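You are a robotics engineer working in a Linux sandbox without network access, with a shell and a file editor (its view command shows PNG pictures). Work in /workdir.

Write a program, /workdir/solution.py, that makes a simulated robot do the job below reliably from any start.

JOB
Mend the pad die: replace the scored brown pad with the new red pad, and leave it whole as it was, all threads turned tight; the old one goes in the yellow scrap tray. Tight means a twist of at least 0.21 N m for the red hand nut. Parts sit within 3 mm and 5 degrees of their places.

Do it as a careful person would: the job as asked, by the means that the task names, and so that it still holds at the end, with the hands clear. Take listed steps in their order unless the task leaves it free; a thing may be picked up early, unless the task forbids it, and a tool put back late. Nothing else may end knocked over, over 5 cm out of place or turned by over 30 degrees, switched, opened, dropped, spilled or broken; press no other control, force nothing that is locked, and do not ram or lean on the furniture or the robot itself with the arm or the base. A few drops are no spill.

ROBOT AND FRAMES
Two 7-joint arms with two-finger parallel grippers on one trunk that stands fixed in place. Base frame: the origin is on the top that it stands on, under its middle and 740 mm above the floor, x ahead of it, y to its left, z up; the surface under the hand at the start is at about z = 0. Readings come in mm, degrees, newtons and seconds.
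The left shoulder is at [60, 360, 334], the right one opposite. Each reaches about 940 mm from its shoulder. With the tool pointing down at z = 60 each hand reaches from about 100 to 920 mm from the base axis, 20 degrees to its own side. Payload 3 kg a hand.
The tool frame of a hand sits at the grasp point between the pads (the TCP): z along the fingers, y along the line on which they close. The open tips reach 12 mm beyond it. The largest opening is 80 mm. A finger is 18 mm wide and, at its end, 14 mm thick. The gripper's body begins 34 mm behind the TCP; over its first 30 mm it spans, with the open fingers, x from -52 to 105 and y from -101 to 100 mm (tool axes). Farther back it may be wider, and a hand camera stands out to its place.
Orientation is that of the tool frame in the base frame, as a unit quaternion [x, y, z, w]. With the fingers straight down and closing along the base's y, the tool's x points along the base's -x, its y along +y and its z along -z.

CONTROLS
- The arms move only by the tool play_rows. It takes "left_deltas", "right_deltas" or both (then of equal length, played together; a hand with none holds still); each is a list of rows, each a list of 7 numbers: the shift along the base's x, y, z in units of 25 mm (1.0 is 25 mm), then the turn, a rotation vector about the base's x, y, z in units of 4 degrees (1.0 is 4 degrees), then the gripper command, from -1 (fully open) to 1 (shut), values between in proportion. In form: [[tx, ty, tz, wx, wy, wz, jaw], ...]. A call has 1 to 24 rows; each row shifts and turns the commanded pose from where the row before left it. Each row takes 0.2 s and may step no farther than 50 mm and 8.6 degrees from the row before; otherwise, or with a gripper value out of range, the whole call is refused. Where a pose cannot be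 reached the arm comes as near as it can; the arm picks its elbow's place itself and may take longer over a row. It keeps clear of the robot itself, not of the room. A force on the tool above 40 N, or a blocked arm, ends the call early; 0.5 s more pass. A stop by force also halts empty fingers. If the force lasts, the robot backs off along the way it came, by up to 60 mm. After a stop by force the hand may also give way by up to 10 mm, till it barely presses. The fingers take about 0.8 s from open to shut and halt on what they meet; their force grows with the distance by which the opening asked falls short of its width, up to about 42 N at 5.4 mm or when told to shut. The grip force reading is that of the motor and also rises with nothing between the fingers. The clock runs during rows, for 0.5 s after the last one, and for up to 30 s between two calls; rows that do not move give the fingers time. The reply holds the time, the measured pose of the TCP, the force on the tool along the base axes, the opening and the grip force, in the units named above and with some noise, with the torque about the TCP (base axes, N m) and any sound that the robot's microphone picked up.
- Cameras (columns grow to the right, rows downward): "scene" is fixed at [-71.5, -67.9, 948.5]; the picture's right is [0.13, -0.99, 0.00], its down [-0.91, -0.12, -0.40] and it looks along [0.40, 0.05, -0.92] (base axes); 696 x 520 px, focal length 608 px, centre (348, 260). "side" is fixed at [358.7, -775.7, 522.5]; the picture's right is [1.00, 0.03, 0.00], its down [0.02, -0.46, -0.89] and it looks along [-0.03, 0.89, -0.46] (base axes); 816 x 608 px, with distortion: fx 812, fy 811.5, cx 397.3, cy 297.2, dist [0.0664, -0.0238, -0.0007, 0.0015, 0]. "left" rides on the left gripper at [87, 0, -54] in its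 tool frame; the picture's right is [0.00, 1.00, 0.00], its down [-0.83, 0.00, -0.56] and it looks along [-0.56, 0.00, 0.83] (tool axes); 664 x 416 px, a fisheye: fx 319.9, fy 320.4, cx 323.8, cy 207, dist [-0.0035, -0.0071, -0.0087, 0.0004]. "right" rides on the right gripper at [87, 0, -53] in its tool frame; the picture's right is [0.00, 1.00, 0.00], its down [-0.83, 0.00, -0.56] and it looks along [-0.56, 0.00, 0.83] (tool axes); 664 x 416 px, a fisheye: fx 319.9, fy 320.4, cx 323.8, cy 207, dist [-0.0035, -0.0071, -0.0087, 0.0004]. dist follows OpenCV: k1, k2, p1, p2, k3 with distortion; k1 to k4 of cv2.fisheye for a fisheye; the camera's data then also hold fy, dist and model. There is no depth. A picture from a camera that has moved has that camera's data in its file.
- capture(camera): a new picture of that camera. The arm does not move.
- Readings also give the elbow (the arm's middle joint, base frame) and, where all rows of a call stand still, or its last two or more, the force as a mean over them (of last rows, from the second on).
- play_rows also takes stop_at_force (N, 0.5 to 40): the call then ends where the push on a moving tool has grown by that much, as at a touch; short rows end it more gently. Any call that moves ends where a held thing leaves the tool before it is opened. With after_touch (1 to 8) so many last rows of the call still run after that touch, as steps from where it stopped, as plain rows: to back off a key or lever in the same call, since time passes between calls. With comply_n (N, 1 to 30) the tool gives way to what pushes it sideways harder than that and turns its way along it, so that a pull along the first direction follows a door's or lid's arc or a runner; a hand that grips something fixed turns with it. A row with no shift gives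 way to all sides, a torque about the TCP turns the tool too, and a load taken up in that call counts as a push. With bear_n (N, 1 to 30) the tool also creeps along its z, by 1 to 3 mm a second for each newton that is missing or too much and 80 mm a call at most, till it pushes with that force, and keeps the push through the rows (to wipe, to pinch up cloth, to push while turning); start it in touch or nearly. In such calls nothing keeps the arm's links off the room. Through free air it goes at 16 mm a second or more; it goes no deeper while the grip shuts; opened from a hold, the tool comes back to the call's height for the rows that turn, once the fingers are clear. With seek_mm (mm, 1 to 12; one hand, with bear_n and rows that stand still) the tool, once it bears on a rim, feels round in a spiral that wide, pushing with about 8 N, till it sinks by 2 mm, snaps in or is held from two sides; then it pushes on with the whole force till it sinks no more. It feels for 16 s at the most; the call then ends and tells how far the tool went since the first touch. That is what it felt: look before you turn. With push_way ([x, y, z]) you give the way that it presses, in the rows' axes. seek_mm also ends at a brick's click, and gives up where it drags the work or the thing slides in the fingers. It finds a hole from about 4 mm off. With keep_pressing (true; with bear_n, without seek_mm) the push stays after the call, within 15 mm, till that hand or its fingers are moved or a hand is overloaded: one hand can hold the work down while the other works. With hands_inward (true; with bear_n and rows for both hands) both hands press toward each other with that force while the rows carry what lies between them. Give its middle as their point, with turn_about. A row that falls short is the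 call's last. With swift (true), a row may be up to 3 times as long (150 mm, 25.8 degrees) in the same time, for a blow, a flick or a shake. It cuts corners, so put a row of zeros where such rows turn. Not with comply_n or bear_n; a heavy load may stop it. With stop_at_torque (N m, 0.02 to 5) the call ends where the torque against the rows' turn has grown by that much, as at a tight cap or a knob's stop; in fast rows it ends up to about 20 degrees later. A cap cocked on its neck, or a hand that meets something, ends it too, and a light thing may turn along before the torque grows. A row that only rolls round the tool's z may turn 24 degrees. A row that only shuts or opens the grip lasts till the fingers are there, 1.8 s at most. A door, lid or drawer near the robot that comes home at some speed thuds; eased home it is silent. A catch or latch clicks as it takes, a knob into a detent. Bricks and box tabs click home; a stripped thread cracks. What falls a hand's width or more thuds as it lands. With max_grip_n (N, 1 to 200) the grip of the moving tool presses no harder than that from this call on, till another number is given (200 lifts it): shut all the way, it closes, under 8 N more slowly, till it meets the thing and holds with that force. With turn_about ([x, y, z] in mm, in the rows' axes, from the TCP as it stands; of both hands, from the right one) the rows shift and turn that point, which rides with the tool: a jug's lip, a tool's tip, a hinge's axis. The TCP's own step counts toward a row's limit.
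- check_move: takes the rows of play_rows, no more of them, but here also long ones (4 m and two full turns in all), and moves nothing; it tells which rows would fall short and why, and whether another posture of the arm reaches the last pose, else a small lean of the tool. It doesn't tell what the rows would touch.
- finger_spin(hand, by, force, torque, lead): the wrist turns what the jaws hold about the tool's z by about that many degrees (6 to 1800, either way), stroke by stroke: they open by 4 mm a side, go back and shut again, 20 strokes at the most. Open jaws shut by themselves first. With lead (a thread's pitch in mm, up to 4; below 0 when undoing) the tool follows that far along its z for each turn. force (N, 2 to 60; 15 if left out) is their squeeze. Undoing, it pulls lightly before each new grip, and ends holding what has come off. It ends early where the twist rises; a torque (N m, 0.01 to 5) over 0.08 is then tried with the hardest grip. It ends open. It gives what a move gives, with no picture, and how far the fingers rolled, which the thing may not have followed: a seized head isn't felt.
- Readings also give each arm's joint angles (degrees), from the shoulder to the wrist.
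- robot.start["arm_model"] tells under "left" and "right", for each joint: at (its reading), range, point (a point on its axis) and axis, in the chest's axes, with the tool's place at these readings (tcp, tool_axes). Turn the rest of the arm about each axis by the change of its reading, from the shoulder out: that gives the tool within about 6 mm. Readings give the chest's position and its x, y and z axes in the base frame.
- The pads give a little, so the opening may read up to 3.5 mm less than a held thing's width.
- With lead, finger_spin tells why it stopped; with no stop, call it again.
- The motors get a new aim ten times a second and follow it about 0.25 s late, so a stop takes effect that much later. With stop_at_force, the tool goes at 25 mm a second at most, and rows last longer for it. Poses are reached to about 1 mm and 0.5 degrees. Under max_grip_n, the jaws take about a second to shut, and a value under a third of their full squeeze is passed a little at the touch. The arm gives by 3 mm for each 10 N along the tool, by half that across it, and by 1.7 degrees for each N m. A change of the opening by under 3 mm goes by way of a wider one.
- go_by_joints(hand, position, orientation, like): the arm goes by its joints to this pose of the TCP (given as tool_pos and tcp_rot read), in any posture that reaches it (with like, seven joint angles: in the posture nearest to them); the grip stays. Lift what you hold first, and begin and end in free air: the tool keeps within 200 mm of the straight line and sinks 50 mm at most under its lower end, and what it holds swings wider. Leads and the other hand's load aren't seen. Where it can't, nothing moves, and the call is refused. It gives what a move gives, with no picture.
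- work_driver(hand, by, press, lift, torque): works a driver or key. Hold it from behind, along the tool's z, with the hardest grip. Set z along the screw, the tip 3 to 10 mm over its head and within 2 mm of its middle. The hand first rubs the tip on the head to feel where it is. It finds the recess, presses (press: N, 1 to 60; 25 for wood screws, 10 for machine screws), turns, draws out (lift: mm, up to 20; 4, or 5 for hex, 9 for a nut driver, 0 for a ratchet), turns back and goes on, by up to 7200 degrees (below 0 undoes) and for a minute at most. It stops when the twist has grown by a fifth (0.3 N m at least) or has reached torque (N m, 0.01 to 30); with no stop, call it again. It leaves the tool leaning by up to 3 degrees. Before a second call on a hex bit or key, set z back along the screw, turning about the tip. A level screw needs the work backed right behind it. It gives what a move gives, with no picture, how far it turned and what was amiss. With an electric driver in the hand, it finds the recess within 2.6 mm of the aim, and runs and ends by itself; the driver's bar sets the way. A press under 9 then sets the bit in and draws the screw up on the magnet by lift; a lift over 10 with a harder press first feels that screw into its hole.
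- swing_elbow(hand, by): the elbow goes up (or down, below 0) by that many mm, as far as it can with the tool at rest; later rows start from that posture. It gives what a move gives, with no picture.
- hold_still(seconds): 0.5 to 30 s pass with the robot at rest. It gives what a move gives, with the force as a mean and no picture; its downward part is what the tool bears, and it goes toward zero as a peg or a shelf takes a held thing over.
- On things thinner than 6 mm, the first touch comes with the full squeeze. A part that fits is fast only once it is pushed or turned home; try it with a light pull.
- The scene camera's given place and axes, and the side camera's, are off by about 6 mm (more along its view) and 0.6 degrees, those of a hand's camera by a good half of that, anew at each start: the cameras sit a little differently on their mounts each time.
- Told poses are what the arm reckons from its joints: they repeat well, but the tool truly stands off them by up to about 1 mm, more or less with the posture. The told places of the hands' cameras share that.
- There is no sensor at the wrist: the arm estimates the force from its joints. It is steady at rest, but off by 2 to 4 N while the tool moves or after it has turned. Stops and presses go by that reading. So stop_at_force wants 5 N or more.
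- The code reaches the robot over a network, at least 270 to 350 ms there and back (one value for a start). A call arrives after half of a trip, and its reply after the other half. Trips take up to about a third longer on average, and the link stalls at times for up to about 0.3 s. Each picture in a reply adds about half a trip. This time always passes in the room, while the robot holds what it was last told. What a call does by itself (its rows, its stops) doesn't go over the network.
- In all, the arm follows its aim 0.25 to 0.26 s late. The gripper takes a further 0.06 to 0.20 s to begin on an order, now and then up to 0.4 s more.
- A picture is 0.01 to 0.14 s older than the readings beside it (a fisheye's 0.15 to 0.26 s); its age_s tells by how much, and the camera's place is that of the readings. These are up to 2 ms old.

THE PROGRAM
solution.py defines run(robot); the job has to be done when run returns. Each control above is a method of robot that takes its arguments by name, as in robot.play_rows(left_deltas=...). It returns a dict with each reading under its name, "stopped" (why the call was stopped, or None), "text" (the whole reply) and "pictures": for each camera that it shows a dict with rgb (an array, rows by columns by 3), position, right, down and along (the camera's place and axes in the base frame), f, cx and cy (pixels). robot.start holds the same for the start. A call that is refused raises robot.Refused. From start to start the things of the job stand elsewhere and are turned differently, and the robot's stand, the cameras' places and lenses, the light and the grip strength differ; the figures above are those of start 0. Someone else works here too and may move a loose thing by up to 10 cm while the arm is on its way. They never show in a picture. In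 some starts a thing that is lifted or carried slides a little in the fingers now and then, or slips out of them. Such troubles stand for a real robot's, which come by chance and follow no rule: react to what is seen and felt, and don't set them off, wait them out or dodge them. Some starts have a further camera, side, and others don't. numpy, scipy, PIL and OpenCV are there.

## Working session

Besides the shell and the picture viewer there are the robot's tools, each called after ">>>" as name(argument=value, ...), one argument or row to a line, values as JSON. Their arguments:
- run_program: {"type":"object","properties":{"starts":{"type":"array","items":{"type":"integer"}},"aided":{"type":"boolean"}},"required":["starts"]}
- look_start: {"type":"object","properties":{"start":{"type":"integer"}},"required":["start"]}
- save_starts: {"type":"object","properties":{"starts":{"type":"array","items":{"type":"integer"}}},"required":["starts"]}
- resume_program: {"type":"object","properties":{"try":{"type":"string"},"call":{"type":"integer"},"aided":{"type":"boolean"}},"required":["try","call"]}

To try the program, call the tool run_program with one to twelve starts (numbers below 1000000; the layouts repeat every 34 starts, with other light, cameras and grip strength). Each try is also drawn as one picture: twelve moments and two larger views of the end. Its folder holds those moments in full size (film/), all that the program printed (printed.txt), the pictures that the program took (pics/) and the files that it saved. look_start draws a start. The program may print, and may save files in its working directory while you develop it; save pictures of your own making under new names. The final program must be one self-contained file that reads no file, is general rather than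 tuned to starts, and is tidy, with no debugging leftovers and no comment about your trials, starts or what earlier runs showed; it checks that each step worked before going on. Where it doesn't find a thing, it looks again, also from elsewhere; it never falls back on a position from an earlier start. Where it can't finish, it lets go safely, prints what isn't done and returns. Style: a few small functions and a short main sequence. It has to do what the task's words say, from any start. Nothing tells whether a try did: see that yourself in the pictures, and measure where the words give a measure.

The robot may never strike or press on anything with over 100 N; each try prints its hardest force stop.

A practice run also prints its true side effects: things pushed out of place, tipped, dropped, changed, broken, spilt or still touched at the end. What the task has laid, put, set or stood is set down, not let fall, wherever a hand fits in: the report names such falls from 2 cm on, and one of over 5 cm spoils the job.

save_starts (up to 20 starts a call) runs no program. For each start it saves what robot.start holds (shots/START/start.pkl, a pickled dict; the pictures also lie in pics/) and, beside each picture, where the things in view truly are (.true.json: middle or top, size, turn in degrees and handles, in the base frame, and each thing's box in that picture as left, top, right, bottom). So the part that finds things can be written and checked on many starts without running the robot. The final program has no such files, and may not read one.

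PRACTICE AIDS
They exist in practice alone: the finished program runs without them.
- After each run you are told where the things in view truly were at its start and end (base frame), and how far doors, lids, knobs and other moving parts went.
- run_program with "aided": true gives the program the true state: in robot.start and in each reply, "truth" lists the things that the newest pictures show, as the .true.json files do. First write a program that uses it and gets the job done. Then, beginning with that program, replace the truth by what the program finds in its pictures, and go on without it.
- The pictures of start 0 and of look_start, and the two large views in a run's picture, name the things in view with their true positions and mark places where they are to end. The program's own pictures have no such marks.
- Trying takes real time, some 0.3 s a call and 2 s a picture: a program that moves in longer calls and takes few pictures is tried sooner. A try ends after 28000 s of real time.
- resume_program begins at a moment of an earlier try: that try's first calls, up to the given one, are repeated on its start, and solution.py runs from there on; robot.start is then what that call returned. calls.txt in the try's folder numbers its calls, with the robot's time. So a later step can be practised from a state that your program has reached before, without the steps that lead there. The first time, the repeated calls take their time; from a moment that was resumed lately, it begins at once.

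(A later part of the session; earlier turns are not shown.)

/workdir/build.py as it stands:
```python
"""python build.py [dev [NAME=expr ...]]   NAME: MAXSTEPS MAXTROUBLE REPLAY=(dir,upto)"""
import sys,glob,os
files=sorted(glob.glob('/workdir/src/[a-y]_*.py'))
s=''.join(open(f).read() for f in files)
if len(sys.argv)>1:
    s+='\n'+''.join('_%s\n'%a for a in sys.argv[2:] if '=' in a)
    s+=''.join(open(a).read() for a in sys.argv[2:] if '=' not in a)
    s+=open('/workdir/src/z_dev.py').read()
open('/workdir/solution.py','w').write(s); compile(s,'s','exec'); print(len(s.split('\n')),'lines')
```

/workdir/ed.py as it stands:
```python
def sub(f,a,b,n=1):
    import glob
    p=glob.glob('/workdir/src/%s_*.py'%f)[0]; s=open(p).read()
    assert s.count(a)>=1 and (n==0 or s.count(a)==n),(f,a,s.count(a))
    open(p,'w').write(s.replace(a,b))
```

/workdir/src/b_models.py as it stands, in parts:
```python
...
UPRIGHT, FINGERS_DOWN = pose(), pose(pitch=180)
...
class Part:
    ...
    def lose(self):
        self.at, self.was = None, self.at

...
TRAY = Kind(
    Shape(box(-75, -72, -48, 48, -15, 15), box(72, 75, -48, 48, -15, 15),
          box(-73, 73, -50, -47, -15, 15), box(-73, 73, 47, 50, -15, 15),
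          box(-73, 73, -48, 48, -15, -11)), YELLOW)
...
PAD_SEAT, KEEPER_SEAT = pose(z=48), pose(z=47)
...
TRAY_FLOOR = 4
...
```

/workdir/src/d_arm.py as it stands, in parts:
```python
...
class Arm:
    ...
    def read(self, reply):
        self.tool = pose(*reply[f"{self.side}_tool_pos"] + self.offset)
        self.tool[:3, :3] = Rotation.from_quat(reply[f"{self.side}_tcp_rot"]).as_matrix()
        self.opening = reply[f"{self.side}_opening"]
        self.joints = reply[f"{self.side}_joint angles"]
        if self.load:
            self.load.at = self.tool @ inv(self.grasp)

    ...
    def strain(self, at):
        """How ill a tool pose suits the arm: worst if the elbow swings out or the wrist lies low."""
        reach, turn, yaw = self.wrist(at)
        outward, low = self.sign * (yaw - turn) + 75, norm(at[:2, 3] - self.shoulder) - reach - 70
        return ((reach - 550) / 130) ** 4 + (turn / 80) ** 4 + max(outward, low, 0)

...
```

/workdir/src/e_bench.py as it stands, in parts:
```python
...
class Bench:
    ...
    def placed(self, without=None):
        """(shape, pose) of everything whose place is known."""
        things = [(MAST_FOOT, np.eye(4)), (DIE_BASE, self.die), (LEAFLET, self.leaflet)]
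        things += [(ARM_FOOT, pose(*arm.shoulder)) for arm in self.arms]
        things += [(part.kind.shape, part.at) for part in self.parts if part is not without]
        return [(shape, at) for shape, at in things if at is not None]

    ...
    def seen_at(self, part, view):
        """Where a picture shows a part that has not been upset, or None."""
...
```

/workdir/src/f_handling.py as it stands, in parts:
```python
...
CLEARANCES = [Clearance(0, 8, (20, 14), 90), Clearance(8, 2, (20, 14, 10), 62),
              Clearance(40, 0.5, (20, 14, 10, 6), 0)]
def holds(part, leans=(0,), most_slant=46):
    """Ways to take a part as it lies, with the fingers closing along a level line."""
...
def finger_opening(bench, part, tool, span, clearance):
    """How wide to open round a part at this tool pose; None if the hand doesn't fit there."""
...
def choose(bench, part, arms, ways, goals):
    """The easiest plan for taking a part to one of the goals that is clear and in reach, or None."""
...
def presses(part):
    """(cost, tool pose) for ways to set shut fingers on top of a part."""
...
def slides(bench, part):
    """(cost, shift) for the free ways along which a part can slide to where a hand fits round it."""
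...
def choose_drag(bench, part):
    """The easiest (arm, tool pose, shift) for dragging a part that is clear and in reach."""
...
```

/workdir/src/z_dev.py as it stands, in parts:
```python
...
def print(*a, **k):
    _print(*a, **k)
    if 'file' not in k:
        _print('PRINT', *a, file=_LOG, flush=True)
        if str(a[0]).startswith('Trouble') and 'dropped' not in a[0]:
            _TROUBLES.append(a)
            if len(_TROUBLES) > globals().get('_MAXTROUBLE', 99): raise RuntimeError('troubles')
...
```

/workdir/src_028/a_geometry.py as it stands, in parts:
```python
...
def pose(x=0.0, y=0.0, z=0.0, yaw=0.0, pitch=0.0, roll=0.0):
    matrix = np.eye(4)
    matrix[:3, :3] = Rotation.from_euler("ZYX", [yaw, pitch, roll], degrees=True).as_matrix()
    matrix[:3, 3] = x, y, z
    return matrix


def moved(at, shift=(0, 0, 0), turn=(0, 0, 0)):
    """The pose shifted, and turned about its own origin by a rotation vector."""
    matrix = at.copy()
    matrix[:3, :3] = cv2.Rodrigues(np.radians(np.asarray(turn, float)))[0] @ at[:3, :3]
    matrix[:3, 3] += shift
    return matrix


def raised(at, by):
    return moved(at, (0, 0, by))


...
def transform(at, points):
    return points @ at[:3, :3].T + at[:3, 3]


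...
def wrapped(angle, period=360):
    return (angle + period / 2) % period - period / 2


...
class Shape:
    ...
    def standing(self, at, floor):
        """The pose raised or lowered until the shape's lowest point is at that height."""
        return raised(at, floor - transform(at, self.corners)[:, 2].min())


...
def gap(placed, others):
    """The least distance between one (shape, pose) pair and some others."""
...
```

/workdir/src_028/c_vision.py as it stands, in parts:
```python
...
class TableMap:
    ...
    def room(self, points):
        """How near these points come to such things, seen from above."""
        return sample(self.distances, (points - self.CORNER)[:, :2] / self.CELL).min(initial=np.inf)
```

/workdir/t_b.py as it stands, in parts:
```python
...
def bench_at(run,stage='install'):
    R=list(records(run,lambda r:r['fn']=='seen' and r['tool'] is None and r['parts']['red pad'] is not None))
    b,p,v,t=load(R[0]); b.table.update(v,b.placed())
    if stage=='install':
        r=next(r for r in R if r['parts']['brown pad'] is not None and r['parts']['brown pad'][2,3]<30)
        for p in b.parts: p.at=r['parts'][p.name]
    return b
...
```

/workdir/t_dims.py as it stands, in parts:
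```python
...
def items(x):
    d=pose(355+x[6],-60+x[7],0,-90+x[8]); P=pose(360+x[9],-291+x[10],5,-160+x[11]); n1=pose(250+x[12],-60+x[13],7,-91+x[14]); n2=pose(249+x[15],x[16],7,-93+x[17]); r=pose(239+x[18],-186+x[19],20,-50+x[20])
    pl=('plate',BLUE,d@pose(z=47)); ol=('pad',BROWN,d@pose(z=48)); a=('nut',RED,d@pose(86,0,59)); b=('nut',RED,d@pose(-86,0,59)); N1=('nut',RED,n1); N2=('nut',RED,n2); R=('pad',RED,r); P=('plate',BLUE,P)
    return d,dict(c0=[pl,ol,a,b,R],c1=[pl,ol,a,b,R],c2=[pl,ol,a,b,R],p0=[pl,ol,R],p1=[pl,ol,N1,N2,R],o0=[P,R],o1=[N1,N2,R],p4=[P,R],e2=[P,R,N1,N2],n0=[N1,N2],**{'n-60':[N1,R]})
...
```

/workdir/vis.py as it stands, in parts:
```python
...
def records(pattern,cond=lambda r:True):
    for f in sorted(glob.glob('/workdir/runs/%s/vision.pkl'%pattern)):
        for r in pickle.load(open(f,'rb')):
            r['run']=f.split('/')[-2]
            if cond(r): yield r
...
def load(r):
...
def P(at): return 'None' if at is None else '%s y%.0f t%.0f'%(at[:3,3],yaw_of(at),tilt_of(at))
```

```bash
cd /workdir && cat t_show.py t_b.py mont.py; grep -h -e 'hunt ' runs/031*/log.txt | cut -c1-140
```

```text
exec(open('vis.py').read())
ims=[]
for run in sys.argv[1:]:
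    R=list(records(run)); k=max(i for i,r in enumerate(R) if r['fn']=='fallen'); f=R[k]; L=[load(r) for r in R[k-f['count']:k]]
    b,p=L[0][:2]; views=[l[2].ignoring(b.lookalikes(p)) for l in L]
    s,at=search_fallen(views,p.kind,f['rough'],b.placed(p)); print(run,s,P(at),[(t['centre'],t['yaw'],t['tilt']) for t in R[k-1]['truth'] if t['name']==NAMES[p.name]])
    ims.append(np.hstack(([crop(v,p.kind,at,b.placed(p),330,.8) for v in views]+[np.zeros((330,330,3),np.uint8)]*4)[:4]))
cv2.imwrite('pics/a.png',np.vstack(ims)[...,::-1])
exec(open('vis.py').read())
Arm.can_reach=lambda s,*c: s.wrist(c[-1])[0]>280 and abs(s.wrist(c[-1])[1])<150 and s.wrist(c[-1])[0]<800
def bench_at(run,stage='install'):
    R=list(records(run,lambda r:r['fn']=='seen' and r['tool'] is None and r['parts']['red pad'] is not None))
    b,p,v,t=load(R[0]); b.table.update(v,b.placed())
    if stage=='install':
        r=next(r for r in R if r['parts']['brown pad'] is not None and r['parts']['brown pad'][2,3]<30)
        for p in b.parts: p.at=r['parts'][p.name]
    return b
if __name__=='__main__':
    b=bench_at('022_start103'); p=b.new_pad; print(P(p.at)); print([P(q.at) for q in b.parts])
    for h in holds(p,LEANS):
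        o=[finger_opening(b,p,p.at@h.approach,h.span,c) for c in CLEARANCES]
        if o[2]: print(P(h.approach@FINGERS_DOWN),h.approach[2,0].round(1),h.span,o,[(a.can_reach(p.at@h.approach),round(a.strain(p.at@h.approach))) for a in b.arms])
    print([(round(c),P(a)) for c,a in free_spots(b,p)])
import sys,numpy as np,cv2
from PIL import Image
def mont(files,out,cols=2,scale=1.0,gamma=0.7,crop=None):
    ims=[]
    for f in files:
        im=np.array(Image.open(f).convert('RGB')) if isinstance(f,str) else f
        if crop: im=im[crop[1]:crop[3],crop[0]:crop[2]]
        im=(255*(im/255.)**gamma).astype(np.uint8)
        im=cv2.resize(im,None,fx=scale,fy=scale,interpolation=cv2.INTER_CUBIC if scale>1 else cv2.INTER_AREA)
        if isinstance(f,str): cv2.putText(im,f.split('/')[-1][:-4],(3,14),0,0.5,(0,255,0),1)
        ims.append(im)
    h=max(i.shape[0] for i in ims);w=max(i.shape[1] for i in ims)
    rows=(len(ims)+cols-1)//cols
    W=np.zeros((rows*h,cols*w,3),np.uint8)
    for k,i in enumerate(ims): W[k//cols*h:k//cols*h+i.shape[0],k%cols*w:k%cols*w+i.shape[1]]=i
    Image.fromarray(W).save(out)
if __name__=='__main__':
    mont(sys.argv[4:],sys.argv[1],int(sys.argv[2]),float(sys.argv[3]))
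      hunt left nut [217.  151.3   7. ] y-3.8 t0.0 ERR [-0.  -0.7  0. ] y0.2 truetilt 0 (7.1s)
      hunt keeper plate [206.9 124.   13.5] y-90.2 t23.1 ERR [-0.1  0.  -0.5] y-0.2 truetilt 22 (1.9s)
      hunt keeper plate [199.  121.3   5. ] y-83.9 t0.0 ERR [0.  0.3 0. ] y0.1 truetilt 0 (2.4s)
      hunt keeper plate [198.5 121.9   5. ] y-83.4 t0.0 ERR [ 0.5 -0.1  0. ] y-0.4 truetilt 0 (2.6s)
      hunt red pad [283.7  16.9  14.2] y-111.0 t101.0 ERR [-0.3 -0.1 -0.8] y-0.0 truetilt 101 (10.3s)
      hunt red pad [277.2  43.1  14.2] y-105.0 t101.0 ERR [ 0.2  0.1 -0.8] y0.0 truetilt 101 (10.2s)
      hunt red pad [ 371.1 -120.    20. ] y45.2 t0.0 ERR [ 0.1 -0.   0. ] y0.2 truetilt 0 (10.6s)
      hunt right nut [254.5 -87.8   7. ] y-45.8 t0.0 ERR [ 0.5  0.2 -0. ] y0.2 truetilt 0 (9.5s)
      hunt brown pad [359.5 107.4  61.8] y-89.0 t0.3 ERR [-0.5  0.4 -0.2] y-0.0 truetilt 0 (5.8s)
      hunt keeper plate [228.3 119.    5. ] y-89.9 t0.0 ERR [ 0.3 -0.  -0. ] y0.1 truetilt 0 (2.4s)
      hunt keeper plate [263.9  94.6   5. ] y-103.8 t0.0 ERR [-0.1 -0.4  0. ] y0.2 truetilt 180 (2.7s)
      hunt left nut [276.2 166.9   7. ] y-89.7 t0.0 ERR [ 0.2 -0.1  0. ] y0.3 truetilt 0 (10.1s)
      hunt left nut [271.9  96.    7. ] y-31.5 t180.0 ERR [-0.1 -0.   0. ] y0.5 truetilt 180 (10.1s)
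      hunt left nut [ 309.3 -269.9    7. ] y135.0 t0.0 ERR [0.3 0.1 0. ] y0.0 truetilt 0 (10.4s)
      hunt brown pad [371.1 129.9  38.8] y-81.0 t18.2 ERR [ 0.1 -0.1 -0.2] y-1.0 truetilt 18 (8.7s)
      hunt keeper plate [248.8 153.4   5. ] y-90.4 t0.0 ERR [-0.2  0.4  0. ] y-0.4 truetilt 0 (2.5s)
      hunt left nut [ 333.6 -190.7    7. ] y145.5 t0.0 ERR [-0.4  0.3  0. ] y-0.5 truetilt 0 (9.8s)
      hunt left nut [ 281.2 -240.3    7. ] y90.1 t0.0 ERR [ 0.2 -0.3  0. ] y0.1 truetilt 0 (9.5s)
      hunt right nut [305.1   4.   66.4] y5.8 t0.4 ERR [ 0.1 -0.  -0.6] y0.8 truetilt 0 (8.8s)
      hunt left nut [196.1 159.8   7. ] y26.9 t0.0 ERR [ 0.1 -0.2 -0. ] y-0.1 truetilt 0 (11.2s)
      hunt red pad [ 160.8 -120.    20. ] y90.4 t0.0 ERR [-0.2 -0.   0. ] y0.4 truetilt 0 (9.2s)
      hunt keeper plate [ 311.2 -178.9    5. ] y-90.4 t0.0 ERR [0.2 0.1 0. ] y0.6 truetilt 0 (2.6s)
      hunt right nut [ 347.8 -190.7    7. ] y33.0 t180.0 ERR [-0.2  0.3  0. ] y-0.0 truetilt 180 (9.4s)
      hunt right nut [250.7 120.4   7. ] y42.6 t0.0 ERR [ 0.7 -0.6 -0. ] y-0.4 truetilt 0 (9.8s)
      hunt left nut [250. 121.   7.] y-0.5 t0.0 ERR [ 0. -0.  0.] y-0.5 truetilt 0 (8.1s)
      hunt red pad [254.6  11.6  20. ] y31.3 t0.0 ERR [ 0.6 -0.4  0. ] y0.3 truetilt 0 (9.4s)
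      hunt right nut [270.7 117.2  15.1] y-65.8 t139.7 ERR [0.7 0.2 0.1] y4.2 truetilt 140 (9.5s)
      hunt right nut [ 134.2 -115.1    7. ] y-86.9 t0.0 ERR [ 0.2 -0.1  0. ] y0.1 truetilt 0 (9.5s)
      hunt left nut [247.  121.6   7. ] y-46.3 t0.0 ERR [-0.  -0.4  0. ] y-0.3 truetilt 0 (9.5s)
      hunt brown pad [365.  231.7  37.7] y-46.0 t19.3 ERR [ 0.  -0.3 -0.3] y-3.0 truetilt 19 (6.5s)
      hunt keeper plate [294.   67.8   8.6] y-89.1 t8.1 ERR [ 0.  -0.2  0.6] y-0.1 truetilt 8 (2.5s)
      hunt keeper plate [263.8  56.    5. ] y-75.6 t0.0 ERR [-0.2 -0.   0. ] y0.4 truetilt 0 (2.7s)
      hunt right nut [ 249.9 -120.4    7. ] y-89.2 t0.0 ERR [-0.1 -0.4 -0. ] y-0.2 truetilt 0 (8.3s)
      hunt left nut [228.  163.5   7. ] y54.1 t180.0 ERR [-0.   1.5  0. ] y0.1 truetilt 180 (9.8s)
      hunt left nut [ 281.8 -120.2    7. ] y49.2 t0.0 ERR [-0.2  0.8  0. ] y0.2 truetilt 0 (10.8s)
      hunt keeper plate [274.8  57.9   5. ] y-91.7 t0.0 ERR [-0.2  0.9  0. ] y0.3 truetilt 180 (2.6s)
      hunt keeper plate [269.2  99.1   5. ] y-91.6 t0.0 (2.5s)
      hunt red pad [ 320.5 -176.    20. ] y-79.2 t0.0 ERR [0.5 1.  0. ] y-0.2 truetilt 0 (10.9s)
      hunt right nut [ 210.4 -103.5    7. ] y-170.0 t180.0 ERR [0.4 0.5 0. ] y0.0 truetilt 180 (10.3s)
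      hunt right nut [219.9 120.7   7. ] y88.6 t0.0 ERR [-0.1  0.7  0. ] y0.6 truetilt 0 (9.6s)
      hunt left nut [333.6  83.4  58.9] y-91.3 t0.4 ERR [-0.4  0.4 -0.1] y-0.3 truetilt 0 (9.0s)
      hunt right nut [264.5 -89.    7. ] y10.5 t0.0 ERR [0.5 0.  0. ] y0.5 truetilt 0 (10.5s)
      hunt left nut [311.8  46.7   7. ] y17.8 t0.0 ERR [-0.2  0.7  0. ] y-0.2 truetilt 0 (8.4s)
      hunt left nut [307.4  47.    7. ] y18.0 t0.0 ERR [-0.6  1.   0. ] y-0.0 truetilt 0 (10.9s)
      hunt left nut [159.6 -89.5   7. ] y135.3 t0.0 ERR [-0.4  0.5  0. ] y0.3 truetilt 0 (10.5s)
      hunt keeper plate [354.7  41.   47.4] y-90.6 t0.4 ERR [-0.3  0.   0.4] y-0.6 truetilt 0 (2.5s)
      hunt keeper plate [204.5  86.6   5. ] y-89.7 t0.0 ERR [-0.5  0.6  0. ] y-0.7 truetilt 0 (2.6s)
      hunt keeper plate [160.7  90.1   5. ] y-90.0 t0.0 ERR [-0.3  1.1  0. ] y0.0 truetilt 0 (2.7s)
      hunt left nut [342.3 100.6  64. ] y-142.7 t179.5 ERR [-0.7  0.6  5. ] y0.3 truetilt 0 (8.4s)
      hunt left nut [ 340.4 -181.1    7. ] y-91.1 t180.0 ERR [ 0.4 -0.1  0. ] y-0.1 truetilt 180 (10.4s)
      hunt left nut [190.8 122.7   7. ] y44.7 t0.0 ERR [-0.2  0.7 -0. ] y-0.3 truetilt 0 (9.4s)
      hunt right nut [379.2 -36.1   7. ] y22.4 t0.0 ERR [ 0.2 -0.1 -0. ] y0.4 truetilt 0 (9.6s)
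      hunt right nut [280.5 -90.1   7. ] y-0.0 t0.0 ERR [ 0.5 -0.1  0. ] y1.0 truetilt 0 (9.8s)
      hunt brown pad [260.2  98.2  37.2] y-39.5 t17.8 ERR [ 0.2 -0.8  0.2] y2.5 truetilt 18 (7.6s)
      hunt right nut [182.2 -94.4   7. ] y-16.9 t0.0 ERR [-0.8 -0.4  0. ] y-0.9 truetilt 0 (9.0s)
      hunt keeper plate [ 311.7 -159.8   42.5] y-95.3 t21.8 ERR [-0.3 -0.8 -0.5] y-0.3 truetilt 22 (3.2s)
      hunt brown pad [391.3  -4.4  14.2] y72.1 t101.0 ERR [ 0.3 -0.4 -0.8] y0.1 truetilt 101 (7.3s)
      hunt right nut [ 272.  -188.8    7. ] y40.2 t180.0 ERR [-0.   0.2  0. ] y0.2 truetilt 180 (10.4s)
      hunt right nut [246.2 118.2   7. ] y0.5 t0.0 ERR [-0.8  0.2  0. ] y0.5 truetilt 0 (6.9s)
      hunt keeper plate [219.  -88.8   5. ] y-89.9 t0.0 ERR [0.  0.2 0. ] y0.1 truetilt 0 (2.4s)
```

```bash
cd /workdir && cat vis.py && cat > t_d.py <<'E'
exec(open('t_b.py').read().split("if __name__")[0])
run='031_start93'
b=bench_at(run,''); r=[r for r in records(run) if 'parts' in r][-1]
for p in b.parts: p.at=r['parts'][p.name]
b.leaflet=r['leaflet']
p=b.old_pad; print([P(q.at) for q in b.parts], P(b.leaflet))
print(len([1 for c,t in presses(p) if finger_opening(b,p,t,0,CLEARANCES[1])]), len(list(presses(p))))
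print([(round(c),s.round()) for c,s in slides(b,p)])
E
python t_d.py; cat > /tmp/v.py <<'E'
import sys; sys.path.insert(0,'/workdir')
exec(open('vis.py').read())
ims=[]
for run in ['031_start84']:
    R=list(records(run))
    for k,f in enumerate(R):
        if f['fn']=='fallen' and f['part']=='keeper plate':
            L=[load(r) for r in R[k-f['count']:k]]
            ims.append(np.hstack([np.uint8(255*np.clip(l[2].rgb/2,0,1)**0.7) for l in L[:2]]))
cv2.imwrite('pics/a.png',np.vstack(ims)[...,::-1])
E
rm -f pics/a.png; python /tmp/v.py
```

```text
"""offline vision records"""
import glob,pickle,sys,time
for f in sorted(glob.glob('/workdir/src/[a-y]_*.py')): exec(compile(open(f).read(),f,'exec'))
from mont import mont
np.set_printoptions(suppress=True,precision=1,linewidth=200)
NAMES={'keeper plate': 'keeper plate', 'scrap tray': 'yellow scrap tray', 'brown pad': 'scored brown pad', 'red pad': 'new red pad', 'left nut': 'red hand nut', 'right nut': 'red hand nut'}
class _R: start=pickle.load(open('/workdir/shots/0/start.pkl','rb'))
def records(pattern,cond=lambda r:True):
    for f in sorted(glob.glob('/workdir/runs/%s/vision.pkl'%pattern)):
        for r in pickle.load(open(f,'rb')):
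            r['run']=f.split('/')[-2]
            if cond(r): yield r
def files(run): return [f for f in sorted(glob.glob('/workdir/runs/%s/pics/*.png'%run),key=lambda f:int(f.split('/')[-1].split('_')[0])) if '/000_' not in f]
def load(r):
    b=Bench(_R); b.die,b.leaflet=r['die'],r['leaflet']
    for p in b.parts: p.at=r['parts'][p.name]
    pic={**r['picture'],'rgb':cv2.imread(r['picture'].get('file') or files(r['run'])[r['picture']['index']])[...,::-1]}
    v=View(pic,r['camera'],[] if r['tool'] is None else [(hand_shape(round(r['opening'])),r['tool'])])
    p=[p for p in b.parts if p.name==r['part']][0]
    c=[t for t in r['truth'] if t['name']==NAMES[p.name] and 'centre' in t]
    t=min(c,key=lambda t:0 if p.at is None else norm(t['centre']-p.at[:3,3])) if c else None
    return b,p,v,t
def crop(v,kind,at,others,size=300,span=1.0,mask=True):
    px=v.project(transform(at,kind.shape.corners)); c=(px.min(0)+px.max(0))/2; h=np.ptp(px,axis=0).max()*span
    s=size/(2*h); M=np.array([[s,0,size/2-s*c[0]],[0,s,size/2-s*c[1]]])
    im=np.clip(cv2.warpAffine(v.rgb,M,(size,size))**.8*140,0,255).astype(np.uint8)
    if mask:
        m=(cv2.warpAffine(v.mask(kind.colour),M,(size,size))>.5).astype(np.uint8)
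        im[m>cv2.erode(m,np.ones((3,3)))]=(255,255,0)
    for p in outline(v,kind.shape,at,others)[1]: cv2.circle(im,tuple(np.round(M@[*p,1]).astype(int).tolist()),1,(0,255,0),-1)
    return im
def P(at): return 'None' if at is None else '%s y%.0f t%.0f'%(at[:3,3],yaw_of(at),tilt_of(at))
['[ 310.1 -269.3    5. ] y-90 t0', '[391.3  -4.4  14.2] y72 t101', '[ 160.  -119.3    7. ] y-135 t0', '[190.6 149.9   7. ] y-89 t0', '[160.8   7.5  20. ] y21 t0', '[317.2 215.2  15. ] y89 t0'] [438.3   8.7   0. ] y-9 t0
49 504
[]
```

View /workdir/pics/a.png

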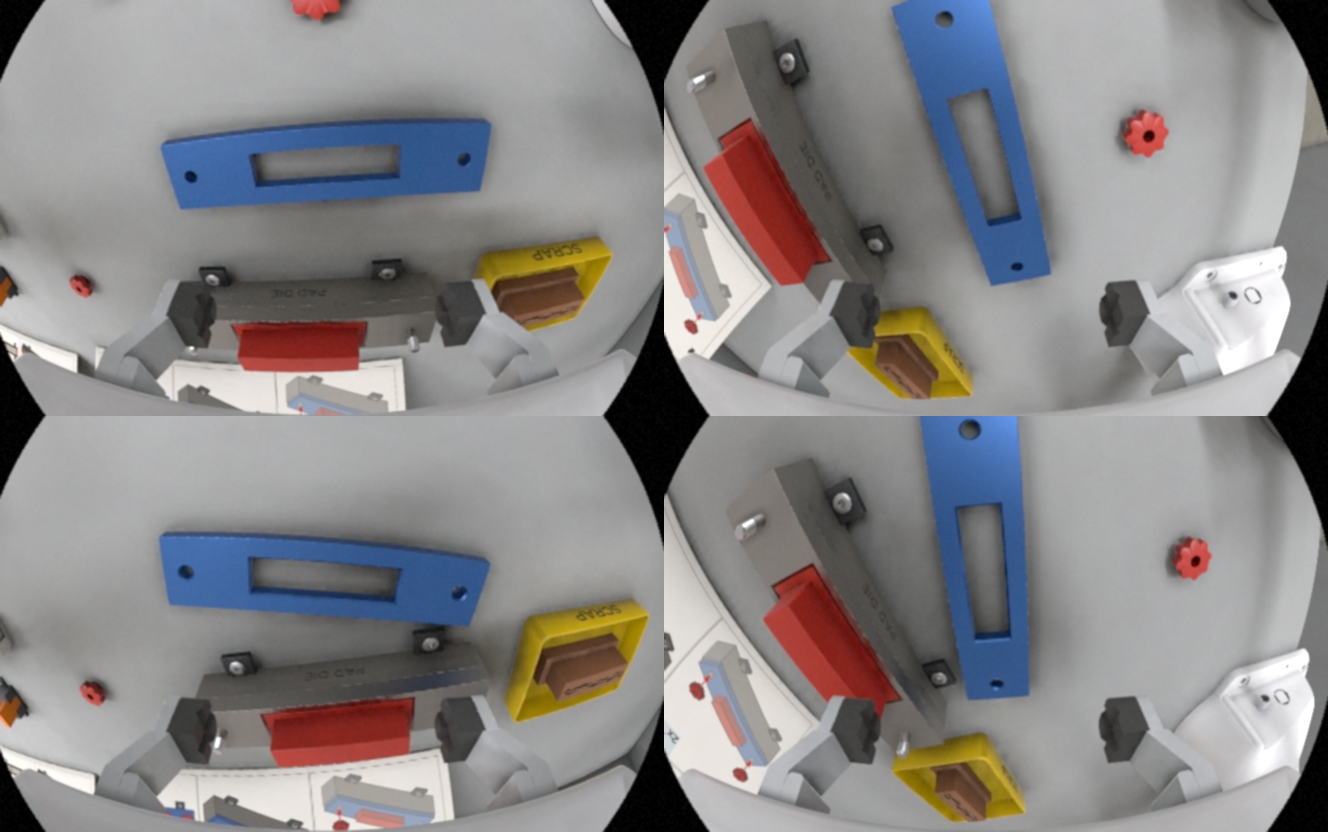

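```bash
cd /workdir && python - <<'E'
from ed import sub
sub('f','range(15, 136, 15)','range(15, 241, 15)')
E
cat >> t_d.py <<'E'
t=time.time()
try:
    a,tool,s=choose_drag(b,p); print(a.side,P(tool),s,time.time()-t)
except Trouble as e: print(e)
print([(P(h.approach@FINGERS_DOWN),h.span) for h in holds(p)][:3])
for dx in (0,-10,-20,-30):
    at=moved(p.at,(dx,0,0)); print(dx,[finger_opening(b,p,at@h.approach,h.span,CLEARANCES[2]) for h in holds(p)])
E
python t_d.py
```

```text
['[ 310.1 -269.3    5. ] y-90 t0', '[391.3  -4.4  14.2] y72 t101', '[ 160.  -119.3    7. ] y-135 t0', '[190.6 149.9   7. ] y-89 t0', '[160.8   7.5  20. ] y21 t0', '[317.2 215.2  15. ] y89 t0'] [438.3   8.7   0. ] y-9 t0
49 504
[]
no hand has a clear way with the brown pad
[('[0. 7. 0.] y0 t101', 45), ('[12.  7.  0.] y0 t101', 45), ('[-12.   7.   0.] y0 t101', 45)]
0 [None, None, None, None, None, None, None, None, None, None, None, None, None, None]
-10 [None, None, None, None, None, None, None, None, None, None, None, None, None, None]
-20 [None, None, None, None, None, None, None, None, None, None, None, None, None, None]
-30 [None, None, None, None, None, None, None, None, None, None, None, None, None, None]
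```

```bash
cd /workdir && cat >> t_d.py <<'E'
shape, others, ways = p.kind.shape, b.placed(p), holds(p)
for bearing in range(0,360,10):
    s=''
    for d in range(15,241,15):
        at=moved(p.at,pose(yaw=bearing)[:3,0]*d)
        if gap((shape, raised(at, 3)), others) < 1: s+='G'; break
        if not b.table.room(transform(at, shape.points)): s+='T'; break
        s+=str(min(9,sum(bool(finger_opening(b, p, at @ hold.approach, hold.span, CLEARANCES[1])) for hold in ways)))
    if len(s)>4: print(bearing,s)
E
python t_d.py | tail -12
```

```text
no hand has a clear way with the brown pad
[('[0. 7. 0.] y0 t101', 45), ('[12.  7.  0.] y0 t101', 45), ('[-12.   7.   0.] y0 t101', 45)]
0 [None, None, None, None, None, None, None, None, None, None, None, None, None, None]
-10 [None, None, None, None, None, None, None, None, None, None, None, None, None, None]
-20 [None, None, None, None, None, None, None, None, None, None, None, None, None, None]
-30 [None, None, None, None, None, None, None, None, None, None, None, None, None, None]
70 00000G
80 0000000000000000
90 000000000G
100 00000G
260 000000000G
270 0000000G
```

```bash
cd /workdir && python - <<'E'
from ed import sub
sub('f','range(15, 241, 15)','range(15, 181, 15)')
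E
cat x2.py
```

```text
def run(robot):
    import glob
    real = Arm.can_reach; G = {}
    src = open('/workdir/t_c.py').read().split("\nif __name__")[0].replace("open('t_b.py')", "open('/workdir/t_b.py')")
    cwd = _os.getcwd(); _os.chdir('/workdir'); exec(src, G); _os.chdir(cwd)
    d = [d for d in glob.glob('/workdir/runs/022*') if np.allclose(_pk.load(open(d + '/calls.pkl', 'rb'))[0][2]['left_tool_pos'], robot.start['left_tool_pos'], atol=1)][0]
    live = Bench(robot); live.park()
    G['Arm'].can_reach = lambda s, *c: live.arms[s.side == 'right'].can_reach(*c)
    b = G['bench_at'](d.split('/')[-1]); p = b.new_pad; at0 = p.at; rng = np.random.default_rng(1)
    for k in range(13):
        p.at = moved(at0, pose(yaw=30 * k)[:3, 0] * rng.uniform(60, 100) * (k > 0))
        if gap((p.kind.shape, p.at), b.placed(p)) > 5 and b.table.room(transform(p.at, p.kind.shape.points)) > 5:
            n = len(_CALLS); s = _P(p.at); out = G['solve'](b, p, G['alike'](p.kind, b.die @ PAD_SEAT))
            if not out.startswith('ok'): print(s, out, len(_CALLS) - n)
```

```bash
cd /workdir && sed -i 's/^    import glob$/    import glob, sys; sys.path.insert(0, "\/workdir")/' x2.py && cat t_c.py && python build.py dev x2.py
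```

```text
"""kinematic planning test: python t_c.py seed n part"""
exec(open('t_b.py').read().split("if __name__")[0])
def solve(b,p,goals):
    out=''
    for _ in range(5):
        c=choose(b,p,b.arms,holds(p),goals)
        if c: return out+'ok'+c.arm.side[0]+'%d'%c.arm.strain(p.at@c.hold.approach)
        c=choose(b,p,b.arms,holds(p,LEANS),free_spots(b,p))
        if c: out+='lean%d '%c.arm.strain(p.at@c.hold.approach); p.at=c.goal; continue
        if tilt_of(p.at)>30:
            W=[h for h in holds(p,LEANS,23) if next(second_grasps(p.kind,h.grasp,h.width),None) is not None]
            c=choose(b,p,b.arms,W,[(0,raised(p.at,LIFT))])
            if c:
                g=next(second_grasps(p.kind,c.hold.grasp,c.hold.width)); t=b.arms[c.arm is b.arms[0]]; c.arm.grasp=c.hold.grasp
                at=meeting_pose(c.arm,t,g); out+='pass%d %s%s '%(c.hold.cost,c.arm.posture(at@c.hold.grasp)[4:].round(),t.posture(at@g)[4:].round())
                t.load=p; t.opening=w=p.kind.grips[0][1]; p.at=t.gate@inv(g)
                c=choose(b,p,[t],[Hold(0,g,w,g,w)],free_spots(b,p)); t.load=None
                if not c: return out+'NOPUT'
                p.at=c.goal; continue
        c=choose(b,p,b.arms,holds(p,LEANS),free_spots(b,p,lie_of(p.at)))
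        if c: out+='same '; p.at=c.goal; continue
        try: a,t,s=choose_drag(b,p)
        except Trouble: return out+'FAIL'
        out+='drag%s t%d '%(s[:2].round(),tilt_of(t@FINGERS_DOWN)); p.at=moved(p.at,s)
    return out+'LOOP'
if __name__=='__main__':
  rng=np.random.default_rng(int(sys.argv[1]))
  for d in sorted(glob.glob('runs/'+sys.argv[3])):
    b=bench_at(d[5:]); p=b.new_pad; at0=p.at
    for k in range(int(sys.argv[2])):
        while k:
            p.at=moved(at0,pose(yaw=rng.uniform(0,360))[:3,0]*rng.uniform(50,100))
            if gap((p.kind.shape,p.at),b.placed(p))>8 and b.table.room(transform(p.at,p.kind.shape.points))>5: break
        if k==1 and '111' in d: p.at=pose(193,-334,20,-101)
        t=time.time(); print(d[-3:],P(p.at),solve(b,p,alike(p.kind,b.die@PAD_SEAT)),'%.0fs'%(time.time()-t),flush=True)
1592 lines
```

>>> run_program(
  starts=[103],
  aided=true,
)

```text
start 103: the program ran to its end; ended at 146 s after 177 calls; force stops 0; side effects: none; picture: runs/032_start103/film.png
truly, at the start (base frame, mm): new red pad middle [85.0, -102.0, 20.0], turned -153.0 degrees; keeper plate middle [255.0, -60.0, 47.0], turned -90.0 degrees; red hand nut middle [255.0, 26.0, 59.0], turned -90.0 degrees; red hand nut middle [255.0, -146.0, 59.0], turned -90.0 degrees; scored brown pad middle [255.0, -60.0, 48.0], turned -90.0 degrees; yellow scrap tray top [269.0, 118.0, 4.0], turned 172.0 degrees; pad die leaflet middle [500.0, -68.0, 133.0], turned -82.0 degrees; die set-up leaflet middle [524.0, -680.0, 133.0], turned -90.0 degrees; yellow scrap tray middle [269.0, 118.0, 15.0], turned 172.0 degrees
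truly, at the end (base frame, mm): new red pad middle [85.0, -102.0, 20.0], turned -153.0 degrees; keeper plate middle [255.0, -60.0, 47.0], turned -90.0 degrees; red hand nut middle [255.0, 26.0, 59.0], turned -90.0 degrees; red hand nut middle [255.0, -146.0, 59.0], turned -90.0 degrees; scored brown pad middle [255.0, -60.0, 48.0], turned -90.0 degrees; yellow scrap tray top [269.0, 118.0, 4.0], turned 172.0 degrees
[  83.6 -103.6   20. ] y27.3 t0.0 drag[75.  0.] t0 okl0 15
[  -9.5 -103.6   20. ] y27.3 t0.0 FAIL 39
[  17.5 -141.8   20. ] y27.3 t0.0 drag[105.   0.] t15 okl0 105
[  42.6 -174.6   20. ] y27.3 t0.0 lean12 okl0 4
```

>>> run_program(
  starts=[106,111,112,114,120,128],
  aided=true,
)

```text
start 106: the program ran to its end; ended at 59 s after 44 calls; force stops 0; side effects: none; picture: runs/033_start106/film.png
truly, at the start (base frame, mm): new red pad middle [166.0, -260.0, 20.0], turned -42.0 degrees; keeper plate middle [355.0, -60.0, 47.0], turned -90.0 degrees; red hand nut middle [355.0, 26.0, 59.0], turned -90.0 degrees; red hand nut middle [355.0, -146.0, 59.0], turned -90.0 degrees; scored brown pad middle [355.0, -60.0, 48.0], turned -90.0 degrees; yellow scrap tray top [365.0, 165.0, 4.0], turned -90.0 degrees; pad die leaflet middle [592.0, 62.0, 133.0], turned -86.0 degrees; yellow scrap tray middle [365.0, 165.0, 15.0], turned -90.0 degrees; blue banded die middle [250.0, -430.0, 32.0], turned -90.0 degrees; green banded die middle [250.0, -506.0, 32.0], turned -90.0 degrees
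truly, at the end (base frame, mm): new red pad middle [166.0, -260.0, 20.0], turned -42.0 degrees; keeper plate middle [355.0, -60.0, 47.0], turned -90.0 degrees; red hand nut middle [355.0, 26.0, 59.0], turned -90.0 degrees; red hand nut middle [355.0, -146.0, 59.0], turned -90.0 degrees; scored brown pad middle [355.0, -60.0, 48.0], turned -90.0 degrees; yellow scrap tray top [365.0, 165.0, 4.0], turned -90.0 degrees
[ 163.5 -262.4   20. ] y137.7 t0.0 drag[-21. 118.] t30 okl1 15
[ 127.3 -199.7   20. ] y137.7 t0.0 lean16 okr0 4
[  96.9 -223.9   20. ] y137.7 t0.0 drag[45. 78.] t15 okl1 15
[ 234.1 -303.2   20. ] y137.7 t0.0 lean7 okl0 4

start 111: the program ran to its end; ended at 28 s after 27 calls; force stops 0; side effects: none; picture: runs/033_start111/film.png
truly, at the start (base frame, mm): new red pad middle [234.0, -254.0, 20.0], turned -100.0 degrees; keeper plate middle [355.0, -10.0, 47.0], turned -90.0 degrees; red hand nut middle [355.0, 76.0, 59.0], turned -90.0 degrees; red hand nut middle [355.0, -96.0, 59.0], turned -90.0 degrees; scored brown pad middle [355.0, -10.0, 48.0], turned -90.0 degrees; yellow scrap tray top [312.0, 162.0, 4.0], turned 18.0 degrees; pad die leaflet middle [589.0, 123.0, 133.0], turned -100.0 degrees; blue banded die middle [250.0, -380.0, 32.0], turned -90.0 degrees; green banded die middle [250.0, -456.0, 32.0], turned -90.0 degrees
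truly, at the end (base frame, mm): new red pad middle [234.0, -254.0, 20.0], turned -100.0 degrees; keeper plate middle [355.0, -10.0, 47.0], turned -90.0 degrees; red hand nut middle [355.0, 76.0, 59.0], turned -90.0 degrees; red hand nut middle [355.0, -96.0, 59.0], turned -90.0 degrees; scored brown pad middle [355.0, -10.0, 48.0], turned -90.0 degrees; yellow scrap tray top [312.0, 162.0, 4.0], turned 18.0 degrees
[ 193.4 -324.5   20. ] y80.1 t0.0 drag[ 60. 104.] t30 okl0 15

start 112: the program ran to its end; ended at 63 s after 49 calls; force stops 0; side effects: none; picture: runs/033_start112/film.png
truly, at the start (base frame, mm): new red pad middle [189.0, -203.0, 20.0], turned 7.0 degrees; keeper plate middle [255.0, -60.0, 47.0], turned -90.0 degrees; red hand nut middle [255.0, 26.0, 59.0], turned -90.0 degrees; red hand nut middle [255.0, -146.0, 59.0], turned -90.0 degrees; scored brown pad middle [255.0, -60.0, 48.0], turned -90.0 degrees; yellow scrap tray top [265.0, 165.0, 4.0], turned -90.0 degrees; pad die leaflet middle [507.0, -31.0, 133.0], turned -88.0 degrees; die set-up leaflet middle [524.0, -680.0, 133.0], turned -90.0 degrees; yellow scrap tray middle [265.0, 165.0, 15.0], turned -90.0 degrees
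truly, at the end (base frame, mm): new red pad middle [189.0, -203.0, 20.0], turned 7.0 degrees; keeper plate middle [255.0, -60.0, 47.0], turned -90.0 degrees; red hand nut middle [255.0, 26.0, 59.0], turned -90.0 degrees; red hand nut middle [255.0, -146.0, 59.0], turned -90.0 degrees; scored brown pad middle [255.0, -60.0, 48.0], turned -90.0 degrees; yellow scrap tray top [265.0, 165.0, 4.0], turned -90.0 degrees
[  96.  -202.4   20. ] y5.0 t0.0 drag[38. 65.] t15 okl0 18
[ 123.  -240.5   20. ] y5.0 t0.0 drag[ 18. 103.] t30 okl0 17

start 114: the program ran to its end; ended at 15 s after 16 calls; force stops 0; side effects: none; picture: runs/033_start114/film.png
truly, at the start (base frame, mm): new red pad middle [442.0, -72.0, 20.0], turned 59.0 degrees; keeper plate middle [355.0, -10.0, 47.0], turned -90.0 degrees; red hand nut middle [355.0, 76.0, 59.0], turned -90.0 degrees; red hand nut middle [355.0, -96.0, 59.0], turned -90.0 degrees; scored brown pad middle [355.0, -10.0, 48.0], turned -90.0 degrees; yellow scrap tray top [365.0, 215.0, 4.0], turned -90.0 degrees; pad die leaflet middle [617.0, 31.0, 133.0], turned -94.0 degrees; yellow scrap tray middle [365.0, 215.0, 15.0], turned -90.0 degrees; blue banded die middle [250.0, -380.0, 32.0], turned -90.0 degrees; die set-up leaflet middle [624.0, -630.0, 133.0], turned -90.0 degrees; green banded die middle [250.0, -456.0, 32.0], turned -90.0 degrees
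truly, at the end (base frame, mm): new red pad middle [442.0, -72.0, 20.0], turned 59.0 degrees; keeper plate middle [355.0, -10.0, 47.0], turned -90.0 degrees; red hand nut middle [355.0, 76.0, 59.0], turned -90.0 degrees; red hand nut middle [355.0, -96.0, 59.0], turned -90.0 degrees; scored brown pad middle [355.0, -10.0, 48.0], turned -90.0 degrees; yellow scrap tray top [365.0, 215.0, 4.0], turned -90.0 degrees
[476.  -18.2  20. ] y57.5 t0.0 lean0 okr0 4

start 120: the program ran to its end; ended at 35 s after 33 calls; force stops 0; side effects: none; picture: runs/033_start120/film.png
truly, at the start (base frame, mm): new red pad middle [109.0, -45.0, 20.0], turned 19.0 degrees; keeper plate middle [305.0, 90.0, 47.0], turned -90.0 degrees; red hand nut middle [305.0, 176.0, 59.0], turned -90.0 degrees; red hand nut middle [305.0, 4.0, 59.0], turned -90.0 degrees; scored brown pad middle [305.0, 90.0, 48.0], turned -90.0 degrees; yellow scrap tray top [278.0, 262.0, 4.0], turned 14.0 degrees; pad die leaflet middle [530.0, 24.0, 133.0], turned -92.0 degrees; yellow scrap tray middle [278.0, 262.0, 15.0], turned 14.0 degrees
truly, at the end (base frame, mm): new red pad middle [109.0, -45.0, 20.0], turned 19.0 degrees; keeper plate middle [305.0, 90.0, 47.0], turned -90.0 degrees; red hand nut middle [305.0, 176.0, 59.0], turned -90.0 degrees; red hand nut middle [305.0, 4.0, 59.0], turned -90.0 degrees; scored brown pad middle [305.0, 90.0, 48.0], turned -90.0 degrees; yellow scrap tray top [278.0, 262.0, 4.0], turned 14.0 degrees
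[  68.2 -115.3   20. ] y18.1 t0.0 drag[75.  0.] t0 okl0 15

start 128: the program ran to its end; ended at 60 s after 44 calls; force stops 0; side effects: none; picture: runs/033_start128/film.png
truly, at the start (base frame, mm): new red pad middle [454.0, -143.0, 20.0], turned -72.0 degrees; keeper plate middle [355.0, -60.0, 47.0], turned -90.0 degrees; red hand nut middle [355.0, 26.0, 59.0], turned -90.0 degrees; red hand nut middle [355.0, -146.0, 59.0], turned -90.0 degrees; scored brown pad middle [355.0, -60.0, 48.0], turned -90.0 degrees; yellow scrap tray top [365.0, 165.0, 4.0], turned -90.0 degrees; pad die leaflet middle [622.0, -20.0, 133.0], turned -88.0 degrees; yellow scrap tray middle [365.0, 165.0, 15.0], turned -90.0 degrees; blue banded die middle [250.0, -430.0, 32.0], turned -90.0 degrees
truly, at the end (base frame, mm): new red pad middle [454.0, -143.0, 20.0], turned -72.0 degrees; keeper plate middle [355.0, -60.0, 47.0], turned -90.0 degrees; red hand nut middle [355.0, 26.0, 59.0], turned -90.0 degrees; red hand nut middle [355.0, -146.0, 59.0], turned -90.0 degrees; scored brown pad middle [355.0, -60.0, 48.0], turned -90.0 degrees; yellow scrap tray top [365.0, 165.0, 4.0], turned -90.0 degrees
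[486.6 -86.5  20. ] y108.3 t0.0 drag[-42.  15.] t0 okl0 15
[ 498.7 -221.5   20. ] y108.3 t0.0 drag[-57.  48.] t0 okl0 15
```

```bash
cd /workdir && cat > t_e.py <<'E'
exec(open('t_b.py').read().split("if __name__")[0])
rng=np.random.default_rng(0)
def goals(b,pad,yaws,xs=(0,)):
    return [(abs(wrapped(yaw,180))/3+abs(x)/3, pad.kind.shape.standing(b.tray.at @ pose(x,yaw=yaw) @ lie, TRAY_FLOOR)) for lie in pad.kind.lies[:1] for yaw in yaws for x in xs]
for d in sorted(glob.glob('runs/'+sys.argv[1])):
    b=bench_at(d[5:]); p=b.old_pad; p.at=b.die@PAD_SEAT; at0=b.tray.at; out=''
    for k in range(12):
        b.tray.at=moved(at0,pose(yaw=30*k)[:3,0]*rng.uniform(60,100))
        if gap((TRAY.shape,b.tray.at),b.placed(b.tray))>5 and b.table.room(transform(b.tray.at,TRAY.shape.points))>5:
            r=[choose(b,p,b.arms,holds(p),goals(b,p,(0,180))),choose(b,p,b.arms,holds(p),goals(b,p,(0,180,30,-30,150,210)))]
            s=''.join('%d/'%c.arm.strain(c.goal@c.hold.grasp) if c else 'X/' for c in r)
            out+=' '+s+(str(b.tray.at[:2,3].round()) if 'X' in s else '')
    print(d[-3:],P(at0),out,flush=True)
E
(python t_e.py '031*' > o1.txt 2>&1 &  python t_e.py '022*' > o2.txt 2>&1; wait); cat o1.txt o2.txt
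```

```text
t83 [369.5 253.6  15. ] y3 t0  6/6/ 6/6/ 5/5/ 5/5/ 2/2/ 0/0/
t84 [367.6 313.3  15. ] y90 t0  8/8/ 9/9/ 38/38/ 11/11/ 11/11/ 5/5/ 2/2/ 0/0/ 4/4/
t85 [363.8 163.1  15. ] y90 t0  0/0/ 2/2/ 1/1/ 0/0/ 0/0/
t86 [277.4 262.7  15. ] y14 t0  5/5/ 7/7/ 4/4/
t87 [367.9 165.6  15. ] y-90 t0  0/0/ 0/0/
t88 [365.4 267.1  15. ] y90 t0  5/5/ 6/6/ 6/6/ 7/7/ 4/4/ 2/2/
t89 [353.5 227.5  15. ] y-33 t0  4/4/ 3/3/ 2/2/ 0/0/ 0/0/
t90 [365.9 215.1  15. ] y90 t0  X/1/[443. 215.] X/2/[443. 260.] 4/4/ 4/4/ 1/1/ X/0/[451. 166.]
t91 [313.7 216.4  15. ] y24 t0  3/3/ 4/4/ 4/4/ 2/2/ 1/1/
t92 [232.1  98.3  15. ] y2 t0  0/0/ 0/0/ 1/1/
t93 [317.2 215.2  15. ] y89 t0  1/1/ 1/1/ 3/3/ 2/2/ 0/0/ 0/0/ 0/0/
t94 [364.6 166.1  15. ] y90 t0  X/0/[457. 166.] 1/1/ 0/0/ 0/0/ 0/0/
103 [268.5 118.4  15. ] y172 t0 
106 [366.7 165.7  15. ] y90 t0  0/0/ 1/1/ 0/0/ 0/0/ 0/0/
111 [311.2 161.8  15. ] y18 t0  1/1/ 2/2/ 1/1/ 1/1/ 1/1/
112 [268.4 163.2  15. ] y89 t0  X/0/[348. 163.] X/3/[342. 121.]
113 [323.9 219.5  15. ] y33 t0  3/3/ 4/4/ 2/2/ 2/2/ 1/1/
114 [368.2 214.   15. ] y90 t0  1/1/ 2/2/ 2/2/ 3/3/ 1/1/ 0/0/ 0/0/
116 [315.5 215.6  15. ] y90 t0  0/0/ 2/2/
118 [364.6 315.9  15. ] y88 t0  7/7/ 12/12/ 39/39/ 50/50/ 8/8/ 6/6/ 1/2/
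120 [277.6 261.   15. ] y13 t0  5/5/
128 [366.7 164.9  15. ] y90 t0  0/0/ 2/2/ 1/1/ 0/0/ 0/0/ 0/0/ 0/0/
133 [183.   42.2  15. ] y173 t0  4/4/
134 [232.8  10.   15. ] y58 t0  1/1/ 2/1/ 0/0/
```

```bash
cd /workdir && python - <<'E'
import glob,re,collections
D=collections.defaultdict(list)
for f in glob.glob('runs/0[23][81]*/log.txt'):
    for l in open(f):
        m=re.match(r"\s+seated (\w+ \w+) .* ov \['(.*)', '(.*)', '(.*)'\]",l)
        if m: D[m[1].split()[1]].append([float(m[k]) for k in (2,3,4)])
import numpy as np
for k,v in D.items(): v=np.array(v); print(k,len(v),np.sort(v[:,0])[:5],np.sort(v[:,2]-v[:,0])[-5:])
D=collections.defaultdict(list)
for f in glob.glob('runs/0[23][81]*/log.txt'):
    for l in open(f):
        m=re.match(r"\s+(seen_at|check_hold) (\w+ \w+) .* ov ([0-9.]+)",l)
        if m: D[m[1],m[2]].append((float(m[3]),f[5:-8]))
for k,v in sorted(D.items()): print(k,len(v),sorted(v)[:4])
E
grep -c "seen_at.*None" runs/0{28,31}*/log.txt
```

```text
pad 17 [0.95 0.95 0.95 0.95 0.95] [-0.02 -0.02 -0.01 -0.01 -0.01]
plate 17 [0.88 0.91 0.91 0.92 0.93] [-0.05 -0.05 -0.04 -0.04  0.  ]
nut 34 [0.79 0.8  0.81 0.81 0.82] [-0.09 -0.09 -0.09 -0.08 -0.08]
('check_hold', 'brown pad') 50 [(0.86, '031_start83'), (0.9, '031_start89'), (0.91, '028_start111'), (0.91, '031_start92')]
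('check_hold', 'keeper plate') 97 [(0.9, '031_start88'), (0.92, '028_start82'), (0.92, '031_start89'), (0.92, '031_start91')]
('check_hold', 'left nut') 120 [(0.74, '031_start85'), (0.75, '031_start89'), (0.83, '031_start85'), (0.86, '031_start91')]
('check_hold', 'red pad') 93 [(0.78, '021_start68'), (0.82, '021_start68'), (0.85, '021_start68'), (0.88, '021_start68')]
('check_hold', 'right nut') 136 [(0.81, '031_start87'), (0.81, '031_start87'), (0.81, '031_start87'), (0.83, '031_start87')]
('seen_at', 'brown pad') 240 [(0.82, '031_start84'), (0.86, '031_start83'), (0.87, '021_start77'), (0.87, '031_start91')]
('seen_at', 'keeper plate') 273 [(0.87, '028_start111'), (0.88, '021_start68'), (0.88, '021_start68'), (0.88, '021_start68')]
('seen_at', 'left nut') 381 [(0.0, '021_start78'), (0.0, '021_start78'), (0.0, '021_start78'), (0.0, '021_start78')]
('seen_at', 'red pad') 391 [(0.85, '021_start68'), (0.88, '021_start77'), (0.91, '021_start78'), (0.91, '021_start78')]
('seen_at', 'right nut') 545 [(0.0, '021_start72'), (0.0, '021_start72'), (0.0, '021_start72'), (0.0, '021_start72')]
('seen_at', 'scrap tray') 401 [(0.0, '031_start85'), (0.0, '031_start88'), (0.74, '031_start92'), (0.84, '021_start68')]
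runs/028_start103/log.txt:0
runs/028_start106/log.txt:0
runs/028_start111/log.txt:0
runs/028_start80/log.txt:0
runs/028_start81/log.txt:0
runs/028_start82/log.txt:0
runs/031_start83/log.txt:2
runs/031_start84/log.txt:0
runs/031_start85/log.txt:1
runs/031_start86/log.txt:0
runs/031_start87/log.txt:0
runs/031_start88/log.txt:1
runs/031_start89/log.txt:0
runs/031_start90/log.txt:0
runs/031_start91/log.txt:0
runs/031_start92/log.txt:0
runs/031_start93/log.txt:0
runs/031_start94/log.txt:0
```

```bash
cd /workdir && rm -f pics/a.png && python - <<'E'
import cv2,glob,numpy as np
f=sorted(glob.glob('runs/028_start80/film/*'))
print(f[:3], cv2.imread(f[0]).shape)
a=cv2.imread('start0/pics/000_scene.png'); b=cv2.imread('runs/028_start103/pics/000_scene.png') if glob.glob('runs/028_start103/pics/000_scene.png') else a
im=cv2.resize(b[:330],None,fx=2,fy=2,interpolation=cv2.INTER_CUBIC)
cv2.imwrite('pics/a.png',np.uint8(255*(im/255.)**0.7))
E
```

```text
['runs/028_start80/film/00_0s.png', 'runs/028_start80/film/01_35s.png', 'runs/028_start80/film/02_85s.png'] (400, 640, 3)
```

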